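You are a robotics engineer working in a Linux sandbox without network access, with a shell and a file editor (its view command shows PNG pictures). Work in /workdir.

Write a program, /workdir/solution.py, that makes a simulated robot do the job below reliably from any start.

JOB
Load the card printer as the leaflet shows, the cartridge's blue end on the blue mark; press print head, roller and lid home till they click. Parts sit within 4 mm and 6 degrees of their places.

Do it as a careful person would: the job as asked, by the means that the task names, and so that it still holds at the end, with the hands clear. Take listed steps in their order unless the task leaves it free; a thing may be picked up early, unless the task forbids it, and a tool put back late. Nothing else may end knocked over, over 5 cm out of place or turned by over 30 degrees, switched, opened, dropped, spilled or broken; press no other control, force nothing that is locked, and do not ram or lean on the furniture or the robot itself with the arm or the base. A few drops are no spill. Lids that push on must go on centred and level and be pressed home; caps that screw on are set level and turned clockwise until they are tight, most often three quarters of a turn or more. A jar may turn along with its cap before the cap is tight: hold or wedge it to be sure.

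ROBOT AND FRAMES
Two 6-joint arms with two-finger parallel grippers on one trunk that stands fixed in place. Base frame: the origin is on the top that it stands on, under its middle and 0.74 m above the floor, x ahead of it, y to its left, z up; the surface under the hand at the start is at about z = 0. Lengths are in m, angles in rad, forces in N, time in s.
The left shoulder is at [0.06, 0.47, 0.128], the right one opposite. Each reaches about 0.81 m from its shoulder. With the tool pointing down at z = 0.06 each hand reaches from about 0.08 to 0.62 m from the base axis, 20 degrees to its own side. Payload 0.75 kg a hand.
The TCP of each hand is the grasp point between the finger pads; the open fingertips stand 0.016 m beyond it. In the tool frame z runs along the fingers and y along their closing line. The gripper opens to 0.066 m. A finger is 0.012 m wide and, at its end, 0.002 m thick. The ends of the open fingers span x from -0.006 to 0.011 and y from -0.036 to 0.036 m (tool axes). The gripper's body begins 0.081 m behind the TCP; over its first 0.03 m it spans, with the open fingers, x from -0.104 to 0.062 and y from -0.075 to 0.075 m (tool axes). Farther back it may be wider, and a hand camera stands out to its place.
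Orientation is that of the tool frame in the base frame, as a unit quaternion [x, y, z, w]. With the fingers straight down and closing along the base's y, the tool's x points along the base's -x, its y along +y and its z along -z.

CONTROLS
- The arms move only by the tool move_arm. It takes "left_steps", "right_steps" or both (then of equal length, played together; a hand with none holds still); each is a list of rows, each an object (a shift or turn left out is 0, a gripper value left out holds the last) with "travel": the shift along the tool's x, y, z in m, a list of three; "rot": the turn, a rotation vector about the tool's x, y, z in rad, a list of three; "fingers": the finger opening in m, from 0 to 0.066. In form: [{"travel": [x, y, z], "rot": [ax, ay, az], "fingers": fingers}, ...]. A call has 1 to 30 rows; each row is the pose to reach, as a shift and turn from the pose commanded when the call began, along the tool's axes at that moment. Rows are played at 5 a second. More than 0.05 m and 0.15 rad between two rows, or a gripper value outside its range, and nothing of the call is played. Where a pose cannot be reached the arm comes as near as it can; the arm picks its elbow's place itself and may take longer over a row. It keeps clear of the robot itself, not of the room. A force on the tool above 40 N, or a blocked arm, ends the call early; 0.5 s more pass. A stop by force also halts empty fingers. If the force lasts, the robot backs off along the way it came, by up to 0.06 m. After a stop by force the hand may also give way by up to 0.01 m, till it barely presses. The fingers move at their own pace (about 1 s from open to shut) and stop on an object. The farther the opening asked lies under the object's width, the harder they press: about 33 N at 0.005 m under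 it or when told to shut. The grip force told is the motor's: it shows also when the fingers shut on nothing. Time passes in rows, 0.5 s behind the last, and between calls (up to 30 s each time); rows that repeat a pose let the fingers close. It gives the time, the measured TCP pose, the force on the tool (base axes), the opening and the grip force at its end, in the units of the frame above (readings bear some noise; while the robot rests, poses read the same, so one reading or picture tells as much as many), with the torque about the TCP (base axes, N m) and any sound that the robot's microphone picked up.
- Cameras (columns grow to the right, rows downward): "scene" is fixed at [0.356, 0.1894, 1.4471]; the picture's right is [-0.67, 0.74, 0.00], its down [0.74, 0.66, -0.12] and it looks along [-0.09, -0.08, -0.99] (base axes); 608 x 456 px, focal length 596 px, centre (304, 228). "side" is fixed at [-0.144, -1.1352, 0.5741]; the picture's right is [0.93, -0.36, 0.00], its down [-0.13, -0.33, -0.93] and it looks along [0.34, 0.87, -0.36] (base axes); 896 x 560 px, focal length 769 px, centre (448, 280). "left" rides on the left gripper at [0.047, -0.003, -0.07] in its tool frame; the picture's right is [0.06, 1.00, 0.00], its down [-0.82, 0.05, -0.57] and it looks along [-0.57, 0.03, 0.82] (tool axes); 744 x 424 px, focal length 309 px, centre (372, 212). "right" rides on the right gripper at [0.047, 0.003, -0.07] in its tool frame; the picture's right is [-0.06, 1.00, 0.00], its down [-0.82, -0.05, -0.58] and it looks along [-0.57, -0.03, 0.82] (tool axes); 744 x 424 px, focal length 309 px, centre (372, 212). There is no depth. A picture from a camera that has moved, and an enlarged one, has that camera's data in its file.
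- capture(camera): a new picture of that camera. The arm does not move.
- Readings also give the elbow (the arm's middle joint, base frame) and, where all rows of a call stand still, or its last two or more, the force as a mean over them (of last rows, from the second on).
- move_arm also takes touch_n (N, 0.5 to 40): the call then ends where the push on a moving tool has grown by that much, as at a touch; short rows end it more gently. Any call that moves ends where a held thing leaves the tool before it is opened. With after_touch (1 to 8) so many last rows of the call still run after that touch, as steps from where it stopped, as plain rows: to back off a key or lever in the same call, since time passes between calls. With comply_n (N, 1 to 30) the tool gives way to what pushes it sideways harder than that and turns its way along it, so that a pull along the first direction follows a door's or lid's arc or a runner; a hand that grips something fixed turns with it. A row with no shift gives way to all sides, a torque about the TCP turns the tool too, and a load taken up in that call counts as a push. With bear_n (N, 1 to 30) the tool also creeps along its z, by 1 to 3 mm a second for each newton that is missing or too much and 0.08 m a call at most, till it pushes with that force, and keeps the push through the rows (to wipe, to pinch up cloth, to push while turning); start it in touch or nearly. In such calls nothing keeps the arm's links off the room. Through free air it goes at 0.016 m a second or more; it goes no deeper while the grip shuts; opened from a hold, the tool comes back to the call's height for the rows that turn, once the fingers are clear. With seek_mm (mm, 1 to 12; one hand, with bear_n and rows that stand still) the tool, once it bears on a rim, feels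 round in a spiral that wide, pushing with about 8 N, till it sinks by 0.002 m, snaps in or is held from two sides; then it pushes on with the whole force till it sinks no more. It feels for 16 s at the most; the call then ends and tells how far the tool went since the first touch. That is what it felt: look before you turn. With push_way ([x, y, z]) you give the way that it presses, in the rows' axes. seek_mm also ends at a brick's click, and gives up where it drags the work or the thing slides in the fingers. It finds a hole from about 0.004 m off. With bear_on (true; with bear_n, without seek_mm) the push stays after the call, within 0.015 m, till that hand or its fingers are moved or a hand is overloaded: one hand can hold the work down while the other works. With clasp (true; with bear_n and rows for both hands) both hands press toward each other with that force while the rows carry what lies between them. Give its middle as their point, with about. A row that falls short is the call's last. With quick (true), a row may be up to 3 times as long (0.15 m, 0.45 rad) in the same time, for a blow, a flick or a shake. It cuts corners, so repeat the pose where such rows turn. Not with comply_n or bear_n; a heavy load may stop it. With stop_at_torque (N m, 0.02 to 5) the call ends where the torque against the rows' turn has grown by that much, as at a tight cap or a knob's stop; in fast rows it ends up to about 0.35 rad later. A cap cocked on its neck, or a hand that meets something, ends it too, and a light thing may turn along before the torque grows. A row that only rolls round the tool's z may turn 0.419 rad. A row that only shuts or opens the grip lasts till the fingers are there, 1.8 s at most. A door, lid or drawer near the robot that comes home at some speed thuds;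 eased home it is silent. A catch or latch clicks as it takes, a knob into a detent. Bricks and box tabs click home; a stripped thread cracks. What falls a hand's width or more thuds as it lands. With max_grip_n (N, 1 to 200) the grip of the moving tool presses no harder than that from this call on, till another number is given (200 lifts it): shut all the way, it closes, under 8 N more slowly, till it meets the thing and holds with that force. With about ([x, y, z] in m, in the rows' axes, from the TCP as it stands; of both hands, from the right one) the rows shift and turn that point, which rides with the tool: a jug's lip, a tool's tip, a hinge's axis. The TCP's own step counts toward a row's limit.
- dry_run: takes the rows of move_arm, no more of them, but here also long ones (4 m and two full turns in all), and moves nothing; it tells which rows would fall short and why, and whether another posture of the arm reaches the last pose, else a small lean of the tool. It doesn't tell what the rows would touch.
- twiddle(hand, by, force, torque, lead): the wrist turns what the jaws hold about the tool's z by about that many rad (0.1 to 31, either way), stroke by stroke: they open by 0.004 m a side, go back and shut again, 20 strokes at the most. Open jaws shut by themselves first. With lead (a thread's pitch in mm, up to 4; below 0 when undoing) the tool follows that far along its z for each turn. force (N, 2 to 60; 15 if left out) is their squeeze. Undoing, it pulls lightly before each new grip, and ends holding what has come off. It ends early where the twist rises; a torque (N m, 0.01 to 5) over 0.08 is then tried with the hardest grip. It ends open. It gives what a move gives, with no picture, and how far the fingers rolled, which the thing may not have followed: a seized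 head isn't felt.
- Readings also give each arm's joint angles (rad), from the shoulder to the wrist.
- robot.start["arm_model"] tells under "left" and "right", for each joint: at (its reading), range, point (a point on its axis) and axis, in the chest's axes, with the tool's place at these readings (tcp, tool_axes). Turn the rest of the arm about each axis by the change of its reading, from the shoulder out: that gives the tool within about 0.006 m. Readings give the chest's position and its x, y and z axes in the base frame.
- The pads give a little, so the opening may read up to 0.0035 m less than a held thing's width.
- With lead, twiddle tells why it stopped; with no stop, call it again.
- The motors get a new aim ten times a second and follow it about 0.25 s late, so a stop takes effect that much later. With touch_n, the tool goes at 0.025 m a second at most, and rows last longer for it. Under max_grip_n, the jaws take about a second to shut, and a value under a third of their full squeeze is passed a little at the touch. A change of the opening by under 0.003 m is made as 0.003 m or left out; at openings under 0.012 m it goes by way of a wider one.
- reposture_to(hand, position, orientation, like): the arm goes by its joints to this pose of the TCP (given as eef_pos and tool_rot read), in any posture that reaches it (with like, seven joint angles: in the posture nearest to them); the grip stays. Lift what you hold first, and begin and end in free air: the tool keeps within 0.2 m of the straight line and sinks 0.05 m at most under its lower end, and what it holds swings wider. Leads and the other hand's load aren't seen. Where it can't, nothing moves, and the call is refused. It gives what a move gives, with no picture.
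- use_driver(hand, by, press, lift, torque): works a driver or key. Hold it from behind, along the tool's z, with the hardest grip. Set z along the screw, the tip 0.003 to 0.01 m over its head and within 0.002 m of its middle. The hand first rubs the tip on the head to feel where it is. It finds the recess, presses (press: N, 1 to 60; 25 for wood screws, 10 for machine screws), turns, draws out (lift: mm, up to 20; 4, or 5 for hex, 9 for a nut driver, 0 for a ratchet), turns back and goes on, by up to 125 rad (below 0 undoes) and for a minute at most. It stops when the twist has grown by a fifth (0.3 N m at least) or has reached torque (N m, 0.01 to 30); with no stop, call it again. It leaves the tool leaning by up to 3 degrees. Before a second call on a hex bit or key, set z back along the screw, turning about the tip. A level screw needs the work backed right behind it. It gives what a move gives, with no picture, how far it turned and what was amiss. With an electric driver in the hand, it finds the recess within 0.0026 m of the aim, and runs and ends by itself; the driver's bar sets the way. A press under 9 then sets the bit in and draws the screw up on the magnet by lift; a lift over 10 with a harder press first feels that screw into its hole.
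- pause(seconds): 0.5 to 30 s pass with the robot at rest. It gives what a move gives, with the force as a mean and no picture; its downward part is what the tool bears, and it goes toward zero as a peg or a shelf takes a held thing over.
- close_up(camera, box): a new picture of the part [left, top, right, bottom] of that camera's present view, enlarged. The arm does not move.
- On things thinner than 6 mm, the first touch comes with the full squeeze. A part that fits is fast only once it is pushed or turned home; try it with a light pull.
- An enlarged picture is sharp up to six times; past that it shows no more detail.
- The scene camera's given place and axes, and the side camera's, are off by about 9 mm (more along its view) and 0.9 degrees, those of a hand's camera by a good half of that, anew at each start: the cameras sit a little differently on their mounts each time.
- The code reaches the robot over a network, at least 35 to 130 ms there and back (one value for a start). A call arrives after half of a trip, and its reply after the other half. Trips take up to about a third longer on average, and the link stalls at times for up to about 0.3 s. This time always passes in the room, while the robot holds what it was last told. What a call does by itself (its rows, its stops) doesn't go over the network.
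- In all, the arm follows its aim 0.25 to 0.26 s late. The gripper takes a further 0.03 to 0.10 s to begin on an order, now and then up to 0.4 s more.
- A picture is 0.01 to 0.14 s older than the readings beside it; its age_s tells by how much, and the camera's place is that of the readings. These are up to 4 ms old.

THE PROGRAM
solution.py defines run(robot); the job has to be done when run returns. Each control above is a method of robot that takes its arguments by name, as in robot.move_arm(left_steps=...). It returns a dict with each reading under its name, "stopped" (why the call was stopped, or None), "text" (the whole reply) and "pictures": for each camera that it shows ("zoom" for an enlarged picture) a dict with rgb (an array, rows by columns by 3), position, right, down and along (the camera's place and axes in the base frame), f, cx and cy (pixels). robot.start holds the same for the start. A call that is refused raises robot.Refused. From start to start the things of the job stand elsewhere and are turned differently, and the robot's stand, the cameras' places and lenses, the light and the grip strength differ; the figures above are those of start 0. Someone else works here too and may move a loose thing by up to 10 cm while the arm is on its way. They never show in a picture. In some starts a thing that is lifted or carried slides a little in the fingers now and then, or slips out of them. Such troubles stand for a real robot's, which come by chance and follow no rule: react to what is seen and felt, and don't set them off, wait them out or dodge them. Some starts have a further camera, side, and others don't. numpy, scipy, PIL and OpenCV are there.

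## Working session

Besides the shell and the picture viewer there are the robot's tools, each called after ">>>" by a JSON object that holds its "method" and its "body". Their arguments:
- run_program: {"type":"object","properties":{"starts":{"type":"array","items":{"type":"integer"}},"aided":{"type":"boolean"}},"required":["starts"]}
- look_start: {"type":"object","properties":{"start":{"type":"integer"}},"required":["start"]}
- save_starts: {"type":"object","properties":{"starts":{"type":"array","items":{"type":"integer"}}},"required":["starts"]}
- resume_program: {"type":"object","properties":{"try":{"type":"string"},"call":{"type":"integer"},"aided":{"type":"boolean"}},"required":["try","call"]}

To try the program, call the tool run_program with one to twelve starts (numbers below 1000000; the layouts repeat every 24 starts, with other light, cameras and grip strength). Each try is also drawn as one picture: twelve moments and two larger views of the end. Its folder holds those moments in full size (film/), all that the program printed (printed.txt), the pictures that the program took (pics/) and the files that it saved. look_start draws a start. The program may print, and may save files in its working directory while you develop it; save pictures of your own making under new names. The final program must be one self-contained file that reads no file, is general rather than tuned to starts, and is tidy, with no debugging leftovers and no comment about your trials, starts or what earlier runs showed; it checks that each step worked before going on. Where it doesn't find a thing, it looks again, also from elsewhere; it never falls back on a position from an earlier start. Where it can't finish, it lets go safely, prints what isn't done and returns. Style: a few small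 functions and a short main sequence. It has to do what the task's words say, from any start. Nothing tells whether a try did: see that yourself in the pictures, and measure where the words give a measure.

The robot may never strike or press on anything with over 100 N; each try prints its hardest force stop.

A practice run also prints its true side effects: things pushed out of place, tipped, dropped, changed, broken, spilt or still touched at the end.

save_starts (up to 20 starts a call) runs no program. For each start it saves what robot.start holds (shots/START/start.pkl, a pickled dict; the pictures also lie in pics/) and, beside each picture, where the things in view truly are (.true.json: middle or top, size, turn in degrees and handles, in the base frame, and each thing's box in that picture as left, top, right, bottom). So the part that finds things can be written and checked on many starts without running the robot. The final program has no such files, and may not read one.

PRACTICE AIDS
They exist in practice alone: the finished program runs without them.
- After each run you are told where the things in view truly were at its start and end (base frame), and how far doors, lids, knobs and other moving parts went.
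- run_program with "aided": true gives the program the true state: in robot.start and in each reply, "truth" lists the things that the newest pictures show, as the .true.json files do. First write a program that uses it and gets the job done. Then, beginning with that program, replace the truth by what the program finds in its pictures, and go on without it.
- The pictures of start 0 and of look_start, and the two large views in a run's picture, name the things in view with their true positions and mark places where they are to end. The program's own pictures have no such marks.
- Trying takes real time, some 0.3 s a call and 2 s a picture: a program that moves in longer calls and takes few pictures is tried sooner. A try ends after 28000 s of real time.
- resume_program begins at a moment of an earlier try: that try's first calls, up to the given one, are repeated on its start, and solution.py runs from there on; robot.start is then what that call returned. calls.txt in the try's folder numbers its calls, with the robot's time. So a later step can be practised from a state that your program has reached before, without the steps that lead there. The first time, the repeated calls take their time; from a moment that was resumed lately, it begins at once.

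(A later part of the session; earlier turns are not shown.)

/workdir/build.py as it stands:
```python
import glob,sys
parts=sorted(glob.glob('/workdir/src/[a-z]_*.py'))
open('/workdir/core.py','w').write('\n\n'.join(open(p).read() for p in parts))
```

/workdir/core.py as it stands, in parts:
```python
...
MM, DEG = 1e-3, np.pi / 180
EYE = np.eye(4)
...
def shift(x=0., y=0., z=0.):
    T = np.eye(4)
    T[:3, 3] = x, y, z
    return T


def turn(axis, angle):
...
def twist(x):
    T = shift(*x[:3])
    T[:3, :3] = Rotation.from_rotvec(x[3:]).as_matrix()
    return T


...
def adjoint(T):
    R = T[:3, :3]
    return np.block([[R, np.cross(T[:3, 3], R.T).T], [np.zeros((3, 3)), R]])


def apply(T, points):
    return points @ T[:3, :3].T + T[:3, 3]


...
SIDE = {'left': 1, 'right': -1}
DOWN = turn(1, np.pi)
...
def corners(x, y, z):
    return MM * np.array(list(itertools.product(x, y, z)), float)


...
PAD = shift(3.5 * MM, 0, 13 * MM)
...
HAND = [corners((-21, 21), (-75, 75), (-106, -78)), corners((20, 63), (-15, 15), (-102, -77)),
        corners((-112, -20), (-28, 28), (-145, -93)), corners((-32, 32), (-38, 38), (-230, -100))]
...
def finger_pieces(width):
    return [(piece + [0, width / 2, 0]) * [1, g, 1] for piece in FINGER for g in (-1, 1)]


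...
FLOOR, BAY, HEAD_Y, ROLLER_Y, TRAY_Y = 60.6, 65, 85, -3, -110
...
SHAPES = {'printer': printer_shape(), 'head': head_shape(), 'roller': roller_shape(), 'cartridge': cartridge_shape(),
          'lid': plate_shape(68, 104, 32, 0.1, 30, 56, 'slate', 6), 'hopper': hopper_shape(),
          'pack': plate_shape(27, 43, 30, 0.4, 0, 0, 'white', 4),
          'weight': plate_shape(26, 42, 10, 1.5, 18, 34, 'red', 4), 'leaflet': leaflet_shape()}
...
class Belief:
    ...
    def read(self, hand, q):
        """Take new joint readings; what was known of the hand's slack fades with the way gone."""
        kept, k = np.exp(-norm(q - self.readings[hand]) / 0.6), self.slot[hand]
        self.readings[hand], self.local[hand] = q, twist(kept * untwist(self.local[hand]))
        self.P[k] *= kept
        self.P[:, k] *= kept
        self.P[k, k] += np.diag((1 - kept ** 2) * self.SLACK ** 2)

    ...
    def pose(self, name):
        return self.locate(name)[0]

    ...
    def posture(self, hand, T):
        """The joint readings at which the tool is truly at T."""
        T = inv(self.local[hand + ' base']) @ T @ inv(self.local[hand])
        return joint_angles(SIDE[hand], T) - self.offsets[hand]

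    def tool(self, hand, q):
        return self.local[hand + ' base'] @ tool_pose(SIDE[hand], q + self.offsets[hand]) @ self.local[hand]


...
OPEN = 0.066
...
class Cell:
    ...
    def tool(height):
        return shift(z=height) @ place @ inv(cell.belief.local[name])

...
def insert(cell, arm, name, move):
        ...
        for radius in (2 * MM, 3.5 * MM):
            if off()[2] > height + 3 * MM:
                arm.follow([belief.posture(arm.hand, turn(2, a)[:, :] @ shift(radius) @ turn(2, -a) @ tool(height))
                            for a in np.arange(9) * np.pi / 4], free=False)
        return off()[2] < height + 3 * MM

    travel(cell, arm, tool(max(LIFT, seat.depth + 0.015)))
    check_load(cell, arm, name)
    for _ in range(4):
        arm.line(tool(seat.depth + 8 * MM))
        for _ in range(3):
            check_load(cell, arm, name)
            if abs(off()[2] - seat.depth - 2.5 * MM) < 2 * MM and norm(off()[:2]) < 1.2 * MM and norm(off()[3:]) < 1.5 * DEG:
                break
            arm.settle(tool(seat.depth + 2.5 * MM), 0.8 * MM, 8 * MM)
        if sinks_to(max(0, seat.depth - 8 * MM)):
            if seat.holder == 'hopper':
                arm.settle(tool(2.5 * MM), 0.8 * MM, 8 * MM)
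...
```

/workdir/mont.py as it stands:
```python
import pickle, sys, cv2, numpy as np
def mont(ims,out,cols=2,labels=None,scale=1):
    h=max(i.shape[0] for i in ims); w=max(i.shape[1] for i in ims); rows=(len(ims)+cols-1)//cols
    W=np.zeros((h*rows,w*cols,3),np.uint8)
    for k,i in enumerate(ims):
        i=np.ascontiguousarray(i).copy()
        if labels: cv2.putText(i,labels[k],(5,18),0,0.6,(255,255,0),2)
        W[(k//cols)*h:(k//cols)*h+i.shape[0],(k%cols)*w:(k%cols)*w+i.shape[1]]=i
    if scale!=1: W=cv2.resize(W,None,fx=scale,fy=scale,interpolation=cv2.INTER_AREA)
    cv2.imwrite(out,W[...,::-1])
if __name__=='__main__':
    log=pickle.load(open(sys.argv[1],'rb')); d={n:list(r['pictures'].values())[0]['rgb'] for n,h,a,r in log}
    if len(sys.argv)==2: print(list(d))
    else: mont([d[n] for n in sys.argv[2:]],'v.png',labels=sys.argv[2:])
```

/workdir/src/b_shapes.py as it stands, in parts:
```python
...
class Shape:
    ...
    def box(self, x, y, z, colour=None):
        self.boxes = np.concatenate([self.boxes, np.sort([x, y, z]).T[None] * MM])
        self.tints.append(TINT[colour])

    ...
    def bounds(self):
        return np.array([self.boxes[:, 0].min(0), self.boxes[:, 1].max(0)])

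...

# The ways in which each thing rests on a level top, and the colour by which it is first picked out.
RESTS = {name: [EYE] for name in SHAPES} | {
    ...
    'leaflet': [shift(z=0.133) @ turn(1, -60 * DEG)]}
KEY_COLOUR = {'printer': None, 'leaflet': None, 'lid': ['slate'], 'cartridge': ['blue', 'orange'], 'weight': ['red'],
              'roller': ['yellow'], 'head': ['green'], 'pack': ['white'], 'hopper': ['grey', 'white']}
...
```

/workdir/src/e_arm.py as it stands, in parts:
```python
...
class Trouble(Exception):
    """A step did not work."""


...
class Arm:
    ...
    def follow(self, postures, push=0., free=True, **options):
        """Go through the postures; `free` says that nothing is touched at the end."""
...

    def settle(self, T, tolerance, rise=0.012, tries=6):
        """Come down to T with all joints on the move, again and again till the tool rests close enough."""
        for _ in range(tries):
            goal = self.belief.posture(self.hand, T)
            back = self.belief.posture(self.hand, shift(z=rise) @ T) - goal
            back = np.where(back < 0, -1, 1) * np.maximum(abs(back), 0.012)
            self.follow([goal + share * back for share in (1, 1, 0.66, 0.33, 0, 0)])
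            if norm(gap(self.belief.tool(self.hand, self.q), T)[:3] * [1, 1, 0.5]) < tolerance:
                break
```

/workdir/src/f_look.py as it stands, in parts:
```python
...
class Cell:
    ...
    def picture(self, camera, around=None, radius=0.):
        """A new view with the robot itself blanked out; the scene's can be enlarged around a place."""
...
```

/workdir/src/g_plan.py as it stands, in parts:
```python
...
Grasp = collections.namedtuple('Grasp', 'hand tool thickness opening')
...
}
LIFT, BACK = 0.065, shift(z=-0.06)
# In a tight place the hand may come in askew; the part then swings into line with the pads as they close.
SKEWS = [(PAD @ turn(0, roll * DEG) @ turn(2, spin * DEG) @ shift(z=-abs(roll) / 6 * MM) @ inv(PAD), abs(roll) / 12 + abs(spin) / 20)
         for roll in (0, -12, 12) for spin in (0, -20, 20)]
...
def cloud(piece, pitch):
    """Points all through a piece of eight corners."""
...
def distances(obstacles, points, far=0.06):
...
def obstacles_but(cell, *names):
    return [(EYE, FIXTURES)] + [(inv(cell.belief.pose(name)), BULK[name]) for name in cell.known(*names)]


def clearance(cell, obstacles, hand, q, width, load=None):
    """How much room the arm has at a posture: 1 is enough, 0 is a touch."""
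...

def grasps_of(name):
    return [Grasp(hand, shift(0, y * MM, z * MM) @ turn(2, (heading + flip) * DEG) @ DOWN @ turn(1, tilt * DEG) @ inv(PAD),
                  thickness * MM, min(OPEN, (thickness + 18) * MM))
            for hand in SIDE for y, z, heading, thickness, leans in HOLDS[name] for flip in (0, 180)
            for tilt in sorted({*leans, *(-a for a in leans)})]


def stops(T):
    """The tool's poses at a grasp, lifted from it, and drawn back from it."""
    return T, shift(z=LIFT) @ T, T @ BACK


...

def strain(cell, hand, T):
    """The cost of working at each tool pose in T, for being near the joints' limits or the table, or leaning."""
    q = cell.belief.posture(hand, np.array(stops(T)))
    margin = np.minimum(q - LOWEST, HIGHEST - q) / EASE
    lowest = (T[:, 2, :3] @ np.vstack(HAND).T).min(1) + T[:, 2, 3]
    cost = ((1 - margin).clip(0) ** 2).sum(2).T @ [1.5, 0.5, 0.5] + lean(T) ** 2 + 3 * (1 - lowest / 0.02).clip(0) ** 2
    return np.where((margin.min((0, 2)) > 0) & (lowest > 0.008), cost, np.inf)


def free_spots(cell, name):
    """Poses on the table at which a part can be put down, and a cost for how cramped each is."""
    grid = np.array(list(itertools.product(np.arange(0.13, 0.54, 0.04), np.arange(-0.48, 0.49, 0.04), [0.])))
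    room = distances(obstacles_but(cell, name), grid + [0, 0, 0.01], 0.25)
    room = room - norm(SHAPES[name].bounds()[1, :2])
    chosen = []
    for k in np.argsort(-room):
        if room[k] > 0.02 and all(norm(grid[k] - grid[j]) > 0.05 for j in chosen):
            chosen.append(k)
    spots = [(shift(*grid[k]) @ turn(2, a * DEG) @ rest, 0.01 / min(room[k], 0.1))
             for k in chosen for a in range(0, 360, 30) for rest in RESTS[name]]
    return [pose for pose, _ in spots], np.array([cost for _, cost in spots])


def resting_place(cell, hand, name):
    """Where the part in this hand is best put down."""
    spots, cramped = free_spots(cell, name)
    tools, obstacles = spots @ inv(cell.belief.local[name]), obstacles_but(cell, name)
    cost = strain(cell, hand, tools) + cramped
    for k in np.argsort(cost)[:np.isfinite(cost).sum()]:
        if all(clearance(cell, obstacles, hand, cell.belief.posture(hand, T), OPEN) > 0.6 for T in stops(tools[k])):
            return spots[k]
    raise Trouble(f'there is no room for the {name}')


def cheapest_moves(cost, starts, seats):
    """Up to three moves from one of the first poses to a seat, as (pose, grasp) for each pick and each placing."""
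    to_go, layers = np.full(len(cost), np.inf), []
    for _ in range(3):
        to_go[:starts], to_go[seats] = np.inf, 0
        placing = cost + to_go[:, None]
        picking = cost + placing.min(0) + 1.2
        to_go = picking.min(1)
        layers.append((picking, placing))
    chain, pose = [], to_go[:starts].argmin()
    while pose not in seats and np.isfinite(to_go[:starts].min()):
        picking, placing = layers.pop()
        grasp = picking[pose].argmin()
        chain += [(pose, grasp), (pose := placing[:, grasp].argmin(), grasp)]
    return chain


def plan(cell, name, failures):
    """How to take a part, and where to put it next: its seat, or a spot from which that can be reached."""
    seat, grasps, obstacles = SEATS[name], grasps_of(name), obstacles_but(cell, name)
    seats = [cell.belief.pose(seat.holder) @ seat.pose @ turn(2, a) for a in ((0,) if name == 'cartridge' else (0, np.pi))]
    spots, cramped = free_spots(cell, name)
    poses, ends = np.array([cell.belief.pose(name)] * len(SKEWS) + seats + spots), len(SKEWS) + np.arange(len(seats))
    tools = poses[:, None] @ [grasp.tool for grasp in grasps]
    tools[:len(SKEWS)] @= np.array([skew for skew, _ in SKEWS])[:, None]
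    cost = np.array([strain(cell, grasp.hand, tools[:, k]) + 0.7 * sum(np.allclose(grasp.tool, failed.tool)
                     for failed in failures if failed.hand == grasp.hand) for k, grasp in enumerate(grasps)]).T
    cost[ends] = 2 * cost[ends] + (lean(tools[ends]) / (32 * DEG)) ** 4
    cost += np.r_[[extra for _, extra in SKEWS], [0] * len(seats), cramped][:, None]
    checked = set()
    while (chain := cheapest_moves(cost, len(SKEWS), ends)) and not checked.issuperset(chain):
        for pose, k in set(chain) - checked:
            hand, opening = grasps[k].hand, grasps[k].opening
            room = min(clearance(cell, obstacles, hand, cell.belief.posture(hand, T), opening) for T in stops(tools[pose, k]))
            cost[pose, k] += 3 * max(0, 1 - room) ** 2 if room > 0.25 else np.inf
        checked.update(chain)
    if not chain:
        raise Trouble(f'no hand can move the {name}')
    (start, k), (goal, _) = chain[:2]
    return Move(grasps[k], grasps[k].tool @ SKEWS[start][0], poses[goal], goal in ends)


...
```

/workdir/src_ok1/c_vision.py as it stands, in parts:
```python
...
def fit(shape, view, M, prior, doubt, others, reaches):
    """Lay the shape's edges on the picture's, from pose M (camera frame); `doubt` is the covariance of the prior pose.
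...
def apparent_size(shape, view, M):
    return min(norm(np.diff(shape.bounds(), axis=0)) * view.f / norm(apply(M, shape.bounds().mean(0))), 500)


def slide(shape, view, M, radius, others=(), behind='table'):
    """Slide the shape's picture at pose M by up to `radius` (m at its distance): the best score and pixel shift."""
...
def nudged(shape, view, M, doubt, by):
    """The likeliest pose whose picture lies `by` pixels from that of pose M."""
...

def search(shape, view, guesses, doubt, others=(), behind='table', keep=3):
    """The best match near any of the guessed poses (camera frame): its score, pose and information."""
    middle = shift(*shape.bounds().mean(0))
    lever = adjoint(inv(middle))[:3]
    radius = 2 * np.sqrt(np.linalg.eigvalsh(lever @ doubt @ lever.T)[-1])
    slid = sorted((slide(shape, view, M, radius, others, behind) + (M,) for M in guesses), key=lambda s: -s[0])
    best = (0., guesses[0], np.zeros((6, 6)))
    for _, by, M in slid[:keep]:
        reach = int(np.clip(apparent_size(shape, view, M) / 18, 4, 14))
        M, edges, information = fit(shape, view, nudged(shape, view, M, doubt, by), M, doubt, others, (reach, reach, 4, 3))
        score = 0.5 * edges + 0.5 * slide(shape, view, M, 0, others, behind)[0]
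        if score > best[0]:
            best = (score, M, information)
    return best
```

View /workdir/v.png

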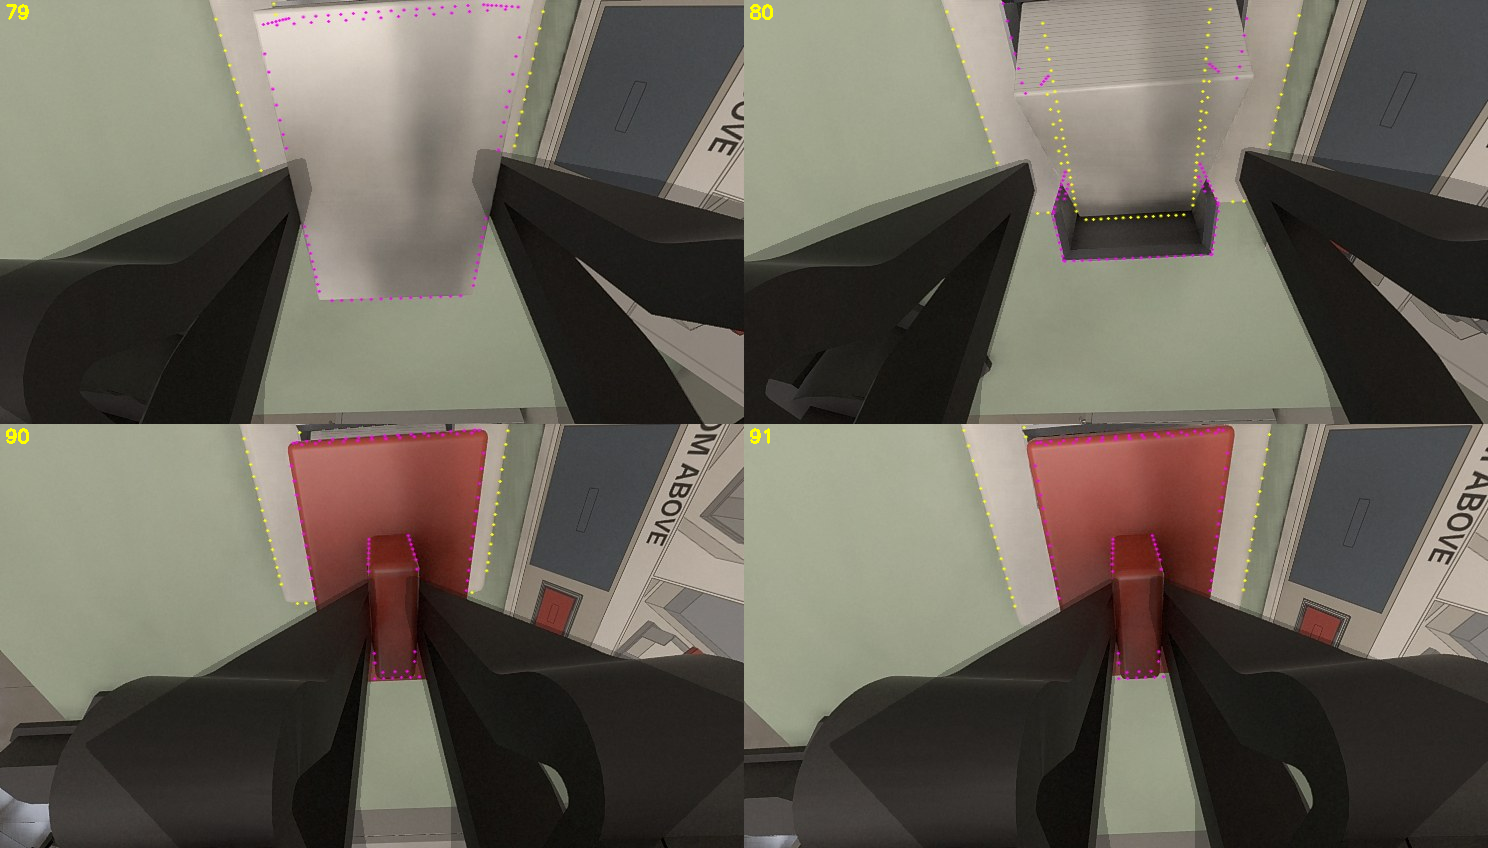

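```bash
cd /workdir && python3 - <<'E'
s=open('src/g_plan.py').read()
a=s.index("Grasp = "); b=s.index("LIFT, BACK")
s=s[:a]+'''Grasp = collections.namedtuple('Grasp', 'hand tool thickness opening cost')
Move = collections.namedtuple('Move', 'grasp pick goal last')
Seat = collections.namedtuple('Seat', 'holder pose depth grip clicks')

# The parts in the leaflet's order: what takes each, where, how deep it goes in, the grip it bears, whether it clicks.
SEATS = {
    'head': Seat('printer', shift(0, HEAD_Y * MM, FLOOR * MM) @ turn(2, 90 * DEG), 7.2 * MM, 200, True),
    'roller': Seat('printer', shift(0, ROLLER_Y * MM, FLOOR * MM) @ turn(2, 90 * DEG), 7.2 * MM, 200, True),
    'cartridge': Seat('printer', shift(0, HEAD_Y * MM, FLOOR * MM), 11.4 * MM, 200, False),
    'lid': Seat('printer', shift(0, BAY * MM, 98.5 * MM), 6.5 * MM, 200, True),
    'hopper': Seat('printer', shift(0, TRAY_Y * MM, 60.3 * MM), 11.7 * MM, 22, False),
    'pack': Seat('hopper', shift(z=3 * MM), 53 * MM, 20, False),
    'weight': Seat('hopper', shift(z=33 * MM), 23 * MM, 200, False),
}

# Ways to hold each: the axis that the pads close along, their place and the thickness there (mm), the least and
# the greatest lean about that axis (degrees), and a cost. Each part is the same when turned half round.
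CLOSING = {'x': turn(2, 90 * DEG) @ DOWN, 'y': DOWN, 'z': turn(0, 90 * DEG) @ DOWN}
HOLDS = {
    'head': [('x', (0, 0, 17), 12, 0, 20, 0), ('y', (0, 0, 22), 28, 0, 30, 0.4), ('y', (0, 0, 23.5), 28, 40, 70, 0),
             ('y', (0, 0, 27), 28, 80, 90, 0.6), ('z', (0, 0, 14.5), 29, 70, 110, 0)],
    'roller': [('x', (0, 0, 30), 12, 0, 20, 0), ('y', (0, 0, 31), 28, 0, 60, 0), ('y', (0, 0, 35), 28, 70, 90, 0),
               ('y', (0, 0, 37), 28, 100, 110, 0.3), ('x', (0, 0, 33), 12, 30, 70, 0.3)],
    'cartridge': [('y', (0, 0, 49), 12, 0, 20, 0), ('x', (0, 0, 49), 34, 0, 20, 0), ('y', (0, 0, 52), 12, 30, 60, 0.1),
                  ('x', (0, 0, 52), 34, 30, 50, 0.1)],
    'lid': [('x', (0, 0, 40), 12, 0, 20, 0), ('x', (0, 0, 42), 12, 30, 40, 0)],
    'hopper': [('y', (0, 45.5, 38), 3, 0, 20, 0), ('y', (12, 45.5, 42), 3, 30, 60, 1)],
    'pack': [('x', (0, 0, 17), 54, 0, 0, 0), ('x', (0, 0, 17), 54, 10, 30, 0.3), ('x', (0, 25, 17), 54, 0, 60, 1),
             ('z', (15, 30, 15), 30, 20, 110, 1)],
    'weight': [('x', (0, 0, 19), 12, 0, 30, 0), ('y', (0, 0, 19), 36, 0, 20, 0)],
}
'''+s[b:]
a=s.index("def grasps_of"); b=s.index("def stops")
s=s[:a]+'''def grasps_of(name):
    grasps = []
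    for axis, place, thickness, least, most, cost in HOLDS[name]:
        for half, flip, tilt in itertools.product((0, np.pi), (0, np.pi), range(least, most + 1, 10)):
            pads = turn(2, half) @ shift(*MM * np.array(place)) @ CLOSING[axis] @ turn(1, -tilt * DEG) @ turn(2, flip)
            grasps += [Grasp(hand, pads @ inv(PAD), thickness * MM, min(OPEN, (thickness + 18) * MM), cost) for hand in SIDE]
    return grasps


'''+s[b:]
open('src/g_plan.py','w').write(s)
E
cat > g1.py <<'E'
from dev import *
for n in SEATS:
    for axis,place,th,lo,hi,c in HOLDS[n]:
        o=[]
        for t in range(lo,hi+1,10):
            pads=shift(*MM*np.array(place))@CLOSING[axis]@turn(1,-t*DEG); T=pads@inv(PAD)
            d=min(distances([(EYE,SHAPES[n].boxes)],apply(T@shift(z=-b*MM),np.vstack([cloud(p,.001) for p in finger_pieces(w*MM)[:2]]+[cloud(p,.004) for p in HAND]))).min() for w in (min(th+12,66),min(th+18,66)) for b in (0,8))
            o.append(f'{t}:{d*1e3:.1f}')
        print(n,axis,place,'last dir',pads[:3,2].round(1),' '.join(o))
E
python3 g1.py
```

```text
head x (0, 0, 17) last dir [ 0.   0.3 -0.9] 0:5.3 10:4.5 20:3.8
head y (0, 0, 22) last dir [ 0.5  0.  -0.9] 0:5.1 10:4.3 20:3.6 30:3.0
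head y (0, 0, 23.5) last dir [ 0.9  0.  -0.3] 40:4.0 50:3.7 60:3.6 70:3.7
head y (0, 0, 27) last dir [1. 0. 0.] 80:4.7 90:2.5
head z (0, 0, 14.5) last dir [ 0.9 -0.3  0. ] 70:6.0 80:6.0 90:6.0 100:6.0 110:6.0
roller x (0, 0, 30) last dir [ 0.   0.3 -0.9] 0:5.5 10:4.7 20:4.0
roller y (0, 0, 31) last dir [ 0.9  0.  -0.5] 0:6.0 10:5.7 20:5.0 30:4.4 40:3.9 50:3.6 60:3.5
roller y (0, 0, 35) last dir [1. 0. 0.] 70:6.0 80:5.0 90:2.8
roller y (0, 0, 37) last dir [0.9 0.  0.3] 100:2.1 110:-0.1
roller x (0, 0, 33) last dir [ 0.   0.9 -0.3] 30:6.0 40:5.9 50:5.6 60:5.5 70:5.6
cartridge y (0, 0, 49) last dir [ 0.3  0.  -0.9] 0:5.3 10:5.0 20:4.6
cartridge x (0, 0, 49) last dir [ 0.   0.3 -0.9] 0:5.3 10:4.5 20:3.8
cartridge y (0, 0, 52) last dir [ 0.9  0.  -0.5] 30:6.0 40:5.7 50:5.4 60:5.3
cartridge x (0, 0, 52) last dir [ 0.   0.8 -0.6] 30:6.0 40:5.7 50:5.4
lid x (0, 0, 40) last dir [ 0.   0.3 -0.9] 0:5.3 10:4.5 20:3.8
lid x (0, 0, 42) last dir [ 0.   0.6 -0.8] 30:5.2 40:4.7
hopper y (0, 45.5, 38) last dir [ 0.3  0.  -0.9] 0:6.0 10:6.0 20:4.7
hopper y (12, 45.5, 42) last dir [ 0.9  0.  -0.5] 30:6.0 40:2.7 50:-0.3 60:-1.5
pack x (0, 0, 17) last dir [ 0.  0. -1.] 0:6.0
pack x (0, 0, 17) last dir [ 0.   0.5 -0.9] 10:6.0 20:6.0 30:6.0
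pack x (0, 25, 17) last dir [ 0.   0.9 -0.5] 0:6.0 10:6.0 20:6.0 30:6.0 40:6.0 50:6.0 60:6.0
pack z (15, 30, 15) last dir [ 0.9 -0.3  0. ] 20:5.9 30:5.4 40:6.0 50:6.0 60:6.0 70:6.0 80:6.0 90:6.0 100:6.0 110:6.0
weight x (0, 0, 19) last dir [ 0.   0.5 -0.9] 0:6.0 10:5.5 20:4.8 30:4.2
weight y (0, 0, 19) last dir [ 0.3  0.  -0.9] 0:6.0 10:5.5 20:4.8
```

```bash
cd /workdir && python3 - <<'E'
def sub(path, old, new, count=1):
    s=open(path).read(); assert old in s, (path, old[:60]); open(path,'w').write(s.replace(old,new) if count==0 else s.replace(old,new,count))
def cut(path, a, b, new):
    s=open(path).read(); i=s.index(a); j=s.index(b,i) if b else len(s); open(path,'w').write(s[:i]+new+s[j:])
g='src/g_plan.py'
sub(g,"'z': turn(0, 90 * DEG) @ DOWN}","'z': turn(0, -90 * DEG) @ DOWN}")
sub(g,"turn(1, -tilt * DEG) @ turn(2, flip)","turn(1, tilt * DEG) @ turn(2, flip)")
sub(g,"('y', (0, 0, 37), 28, 100, 110, 0.3), ('x', (0, 0, 33), 12, 30, 70, 0.3)]","('y', (0, 0, 38), 28, 100, 100, 0.3), ('x', (0, 0, 33), 12, 30, 70, 0.3)]")
sub(g,"[('y', (0, 45.5, 38), 3, 0, 20, 0), ('y', (12, 45.5, 42), 3, 30, 60, 1)]","[('y', (0, 45.5, 39), 3, -20, 20, 0)]")
sub(g,"('z', (15, 30, 15), 30, 20, 110, 1)]","('z', (15, 30, 15), 30, 0, 90, 1)]")
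sub(g,"""    return np.where((margin.min((0, 2)) > 0) & (lowest > 0.008), cost, np.inf)""",
"""    tips = (T[:, 2, :3] @ np.vstack(finger_pieces(opening)).T).min(1) + T[:, 2, 3]
    return np.where((margin.min((0, 2)) > 0) & (lowest > 0.008) & (tips > 0.001), cost, np.inf)""")
sub(g,"def strain(cell, hand, T):","def strain(cell, hand, T, opening):")
cut(g,"def free_spots","def cheapest_moves",'''def free_spots(cell, name):
    """Poses on the table at which a part can be put down, and a cost for how cramped or unsteady each is."""
    grid = np.array(list(itertools.product(np.arange(0.13, 0.54, 0.04), np.arange(-0.48, 0.49, 0.04), [0.])))
    room = distances(obstacles_but(cell, name), grid + [0, 0, 0.01], 0.25)
    room = room - norm(SHAPES[name].bounds()[1, :2])
    chosen = []
    for k in np.argsort(-room):
        if room[k] > 0.02 and all(norm(grid[k] - grid[j]) > 0.05 for j in chosen):
            chosen.append(k)
    spots = [(shift(*grid[k]) @ turn(2, a * DEG) @ rest, 0.01 / min(room[k], 0.1) + 30 * rarity)
             for k in chosen for a in range(0, 360, 30) for rest, rarity in RESTS[name]]
    return [pose for pose, _ in spots], np.array([cost for _, cost in spots])


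def resting_place(cell, hand, name, opening):
    """Where the part in this hand is best put down."""
    spots, cramped = free_spots(cell, name)
    tools, obstacles = spots @ inv(cell.belief.local[name]), obstacles_but(cell, name)
    cost = strain(cell, hand, tools, opening) + cramped + 2 * norm(tools[:, :3, 3] - cell.belief.pose(hand)[:3, 3], axis=1)
    for k in np.argsort(cost)[:np.isfinite(cost).sum()]:
        if all(clearance(cell, obstacles, hand, cell.belief.posture(hand, T), opening) > 0.6 for T in stops(tools[k])):
            return spots[k]
    raise Hopeless(f'there is no room for the {name}')


''')
sub(g,'''"""Up to three moves''','''"""Up to four moves''')
sub(g,"    for _ in range(3):\n        to_go[:starts]","    for _ in range(4):\n        to_go[:starts]")
sub(g,"""    cost = np.array([strain(cell, grasp.hand, tools[:, k]) + 0.7 * sum(np.allclose(grasp.tool, failed.tool)
                     for failed in failures if failed.hand == grasp.hand) for k, grasp in enumerate(grasps)]).T
""","""    cost = np.array([strain(cell, grasp.hand, tools[:, k], grasp.opening) for k, grasp in enumerate(grasps)]).T
    cost += [grasp.cost / 2 + 0.4 * sum(np.allclose(grasp.tool, failed.tool) for failed in failures if failed.hand == grasp.hand)
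             for grasp in grasps]
""")
sub(g,"raise Trouble(f'no hand can move","raise Hopeless(f'no hand can move")
sub(g,"abs(roll) / 12 + abs(spin) / 20)","abs(roll) / 6 + abs(spin) / 12)")
cut(g,"def grasps_of","def stops",'''def grasps_of(name):
    grasps = {}
    for axis, place, thickness, least, most, cost in HOLDS[name]:
        for half, tilt, flip, hand in itertools.product((0, np.pi), range(least, most + 1, 10), (0, np.pi), SIDE):
            pads = turn(2, half) @ shift(*MM * np.array(place)) @ CLOSING[axis] @ turn(1, tilt * DEG) @ turn(2, flip)
            grasps[hand, *pads.round(5).flat] = Grasp(hand, pads @ inv(PAD), thickness * MM, min(OPEN, (thickness + 18) * MM), cost)
    return list(grasps.values())


''')
b='src/b_shapes.py'
cut(b,"# The ways in which each thing rests","KEY_COLOUR",'''
def lying(name, axis, degrees):
    R = turn(axis, degrees * DEG)
    return shift(z=-min(apply(R, corners(*box.T / MM))[:, 2].min() for box in SHAPES[name].boxes)) @ R


# The ways in which each thing rests on a level top, with how rare each is, and the colour by which it is first picked out.
RESTS = {name: [(EYE, 0)] for name in SHAPES} | {'leaflet': [(shift(z=0.133) @ turn(1, -60 * DEG), 0)]}
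RESTS['head'] += [(lying('head', 1, 90), 0), (lying('head', 1, 107), 0.04)]
RESTS['roller'] += [(lying('roller', 1, 90), 0), (lying('roller', 1, 101), 0.05), (lying('roller', 0, 90), 0.04)]
RESTS['cartridge'] += [(lying('cartridge', 1, 90), 0.04), (lying('cartridge', 1, -90), 0.04)]
RESTS['pack'] += [(lying('pack', 1, 90), 0.03), (lying('pack', 0, 90), 0.04)]
''')
e='src/e_arm.py'
sub(e,'''    """A step did not work."""
''','''    """A step did not work, and can be tried again."""


class Hopeless(Exception):
    """The job cannot go on."""
''')
cut(e,"    def settle",None,'''    def settle(self, T, tolerance, rise, tries=6):
        """Come down to T with all joints on the move, again and again till the tool rests close enough."""
        for _ in range(tries):
            goal = self.belief.posture(self.hand, T)
            back = self.belief.posture(self.hand, shift(z=rise) @ T) - goal
            run_up = np.where(back < 0, -1, 1) * (0.012 - abs(back)).clip(0)
            self.follow([goal + a * back + b * run_up for a, b in ((1, 1), (1, 1), (0.8, 0.5), (0.6, 0), (0.3, 0), (0, 0), (0, 0))])
            if norm(gap(self.belief.tool(self.hand, self.q), T)[:3] * [1, 1, 0.5]) < tolerance:
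                break
''')
c='src/c_vision.py'
cut(c,"def search",None,'''def guesses_around(shape, M, doubt):
    """Poses near M, so spread that one of them looks like the true one but for a shift across the picture."""
    middle, steps = shift(*shape.bounds().mean(0)), np.zeros((4, 6))
    doubt, ahead = adjoint(inv(middle)) @ doubt @ adjoint(inv(middle)).T, (M @ middle)[:3, 3]
    steps[0, :3], steps[1:, 3:] = ahead @ M[:3, :3] / (0.08 * ahead @ ahead), np.eye(3) / (6 * DEG)
    variances, axes = np.linalg.eigh(steps @ doubt @ steps.T)
    grid = itertools.product(*(np.arange(-n, n + 1) for n in (1.5 * np.sqrt(variances)).astype(int)))
    return [M @ middle @ twist(doubt @ steps.T @ axes @ (k / variances)) @ inv(middle)
            for k in grid if np.square(k) @ (1 / variances) < 2.3]


def search(shape, view, guesses, doubt, others=(), behind='table', handicaps=0.):
    """The best match near any of the guessed poses (camera frame): its score, pose and information."""
    lever = adjoint(shift(*-shape.bounds().mean(0)))[:3]
    radius = 2 * np.sqrt(np.linalg.eigvalsh(lever @ doubt @ lever.T)[-1])
    slid = [(*slide(shape, view, M, radius, others, behind), M, handicap)
            for M, handicap in zip(guesses, np.ones(len(guesses)) * handicaps)]
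    best = (0., guesses[0], np.zeros((6, 6)))
    for _, by, M, handicap in sorted(slid, key=lambda item: item[3] - item[0])[:3 + len(slid) // 40]:
        reach = int(np.clip(apparent_size(shape, view, M) / 18, 4, 14))
        M, edges, information = fit(shape, view, nudged(shape, view, M, doubt, by), M, doubt, others, (reach, reach, 4, 3))
        score = 0.5 * edges + 0.5 * slide(shape, view, M, 0, others, behind)[0] - handicap
        if score > best[0]:
            best = (score, M, information)
    return best
''')
E
cat t5.py
```

```text
from t3 import *
def tcell(s):
    st=pickle.load(open(f'shots/{s}/start.pkl','rb')); TR=alltruth(s); c=Cell(Fake(st))
    for n,T in TR.items():
        if n=='printer': T=shift(*T[:2,3])
        if n=='leaflet':
            y=np.arctan2(T[1,0],T[0,0]); T=shift(*T[:2,3])@turn(2,y)@shift(-.022)@RESTS['leaflet'][0]
        c.belief.put(n,None,T,spreads(1,1)); c.lost.discard(n)
    return c
if __name__=='__main__':
  for s in map(int,sys.argv[1:]):
    c=tcell(s); print('START',s)
    for n,seat in SEATS.items():
        out=f'  {n:9s}'
        for i in range(4):
            t=time.time()
            try: g,pk,P,done=plan(c,n,[])
            except Trouble as e: out+=' FAIL'; break
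            A=c.belief.pose(n)@pk; B=P@g.tool; ob=obstacles_but(c,n)
            f=lambda T:f'{np.arccos(-T[2,2].clip(-1,1))/DEG:.0f}d s{strain(c,g.hand,T[None])[0]:.1f} r{min(clearance(c,ob,g.hand,c.belief.posture(g.hand,X),g.opening) for X in stops(T)):.1f}'
            out+=f' | {g.hand[0]}{g.thickness*1e3:.0f}{"" if np.allclose(pk,g.tool) else "SKEW"} {f(A)} > {"" if done else P[:2,3]} {f(B)} {time.time()-t:.0f}s'
            c.belief.put(n,None,P,spreads(1,1))
            if done: break
        c.belief.put(n,None,c.belief.pose(seat.holder)@seat.pose,spreads(1,1))
        print(out,flush=True)
```

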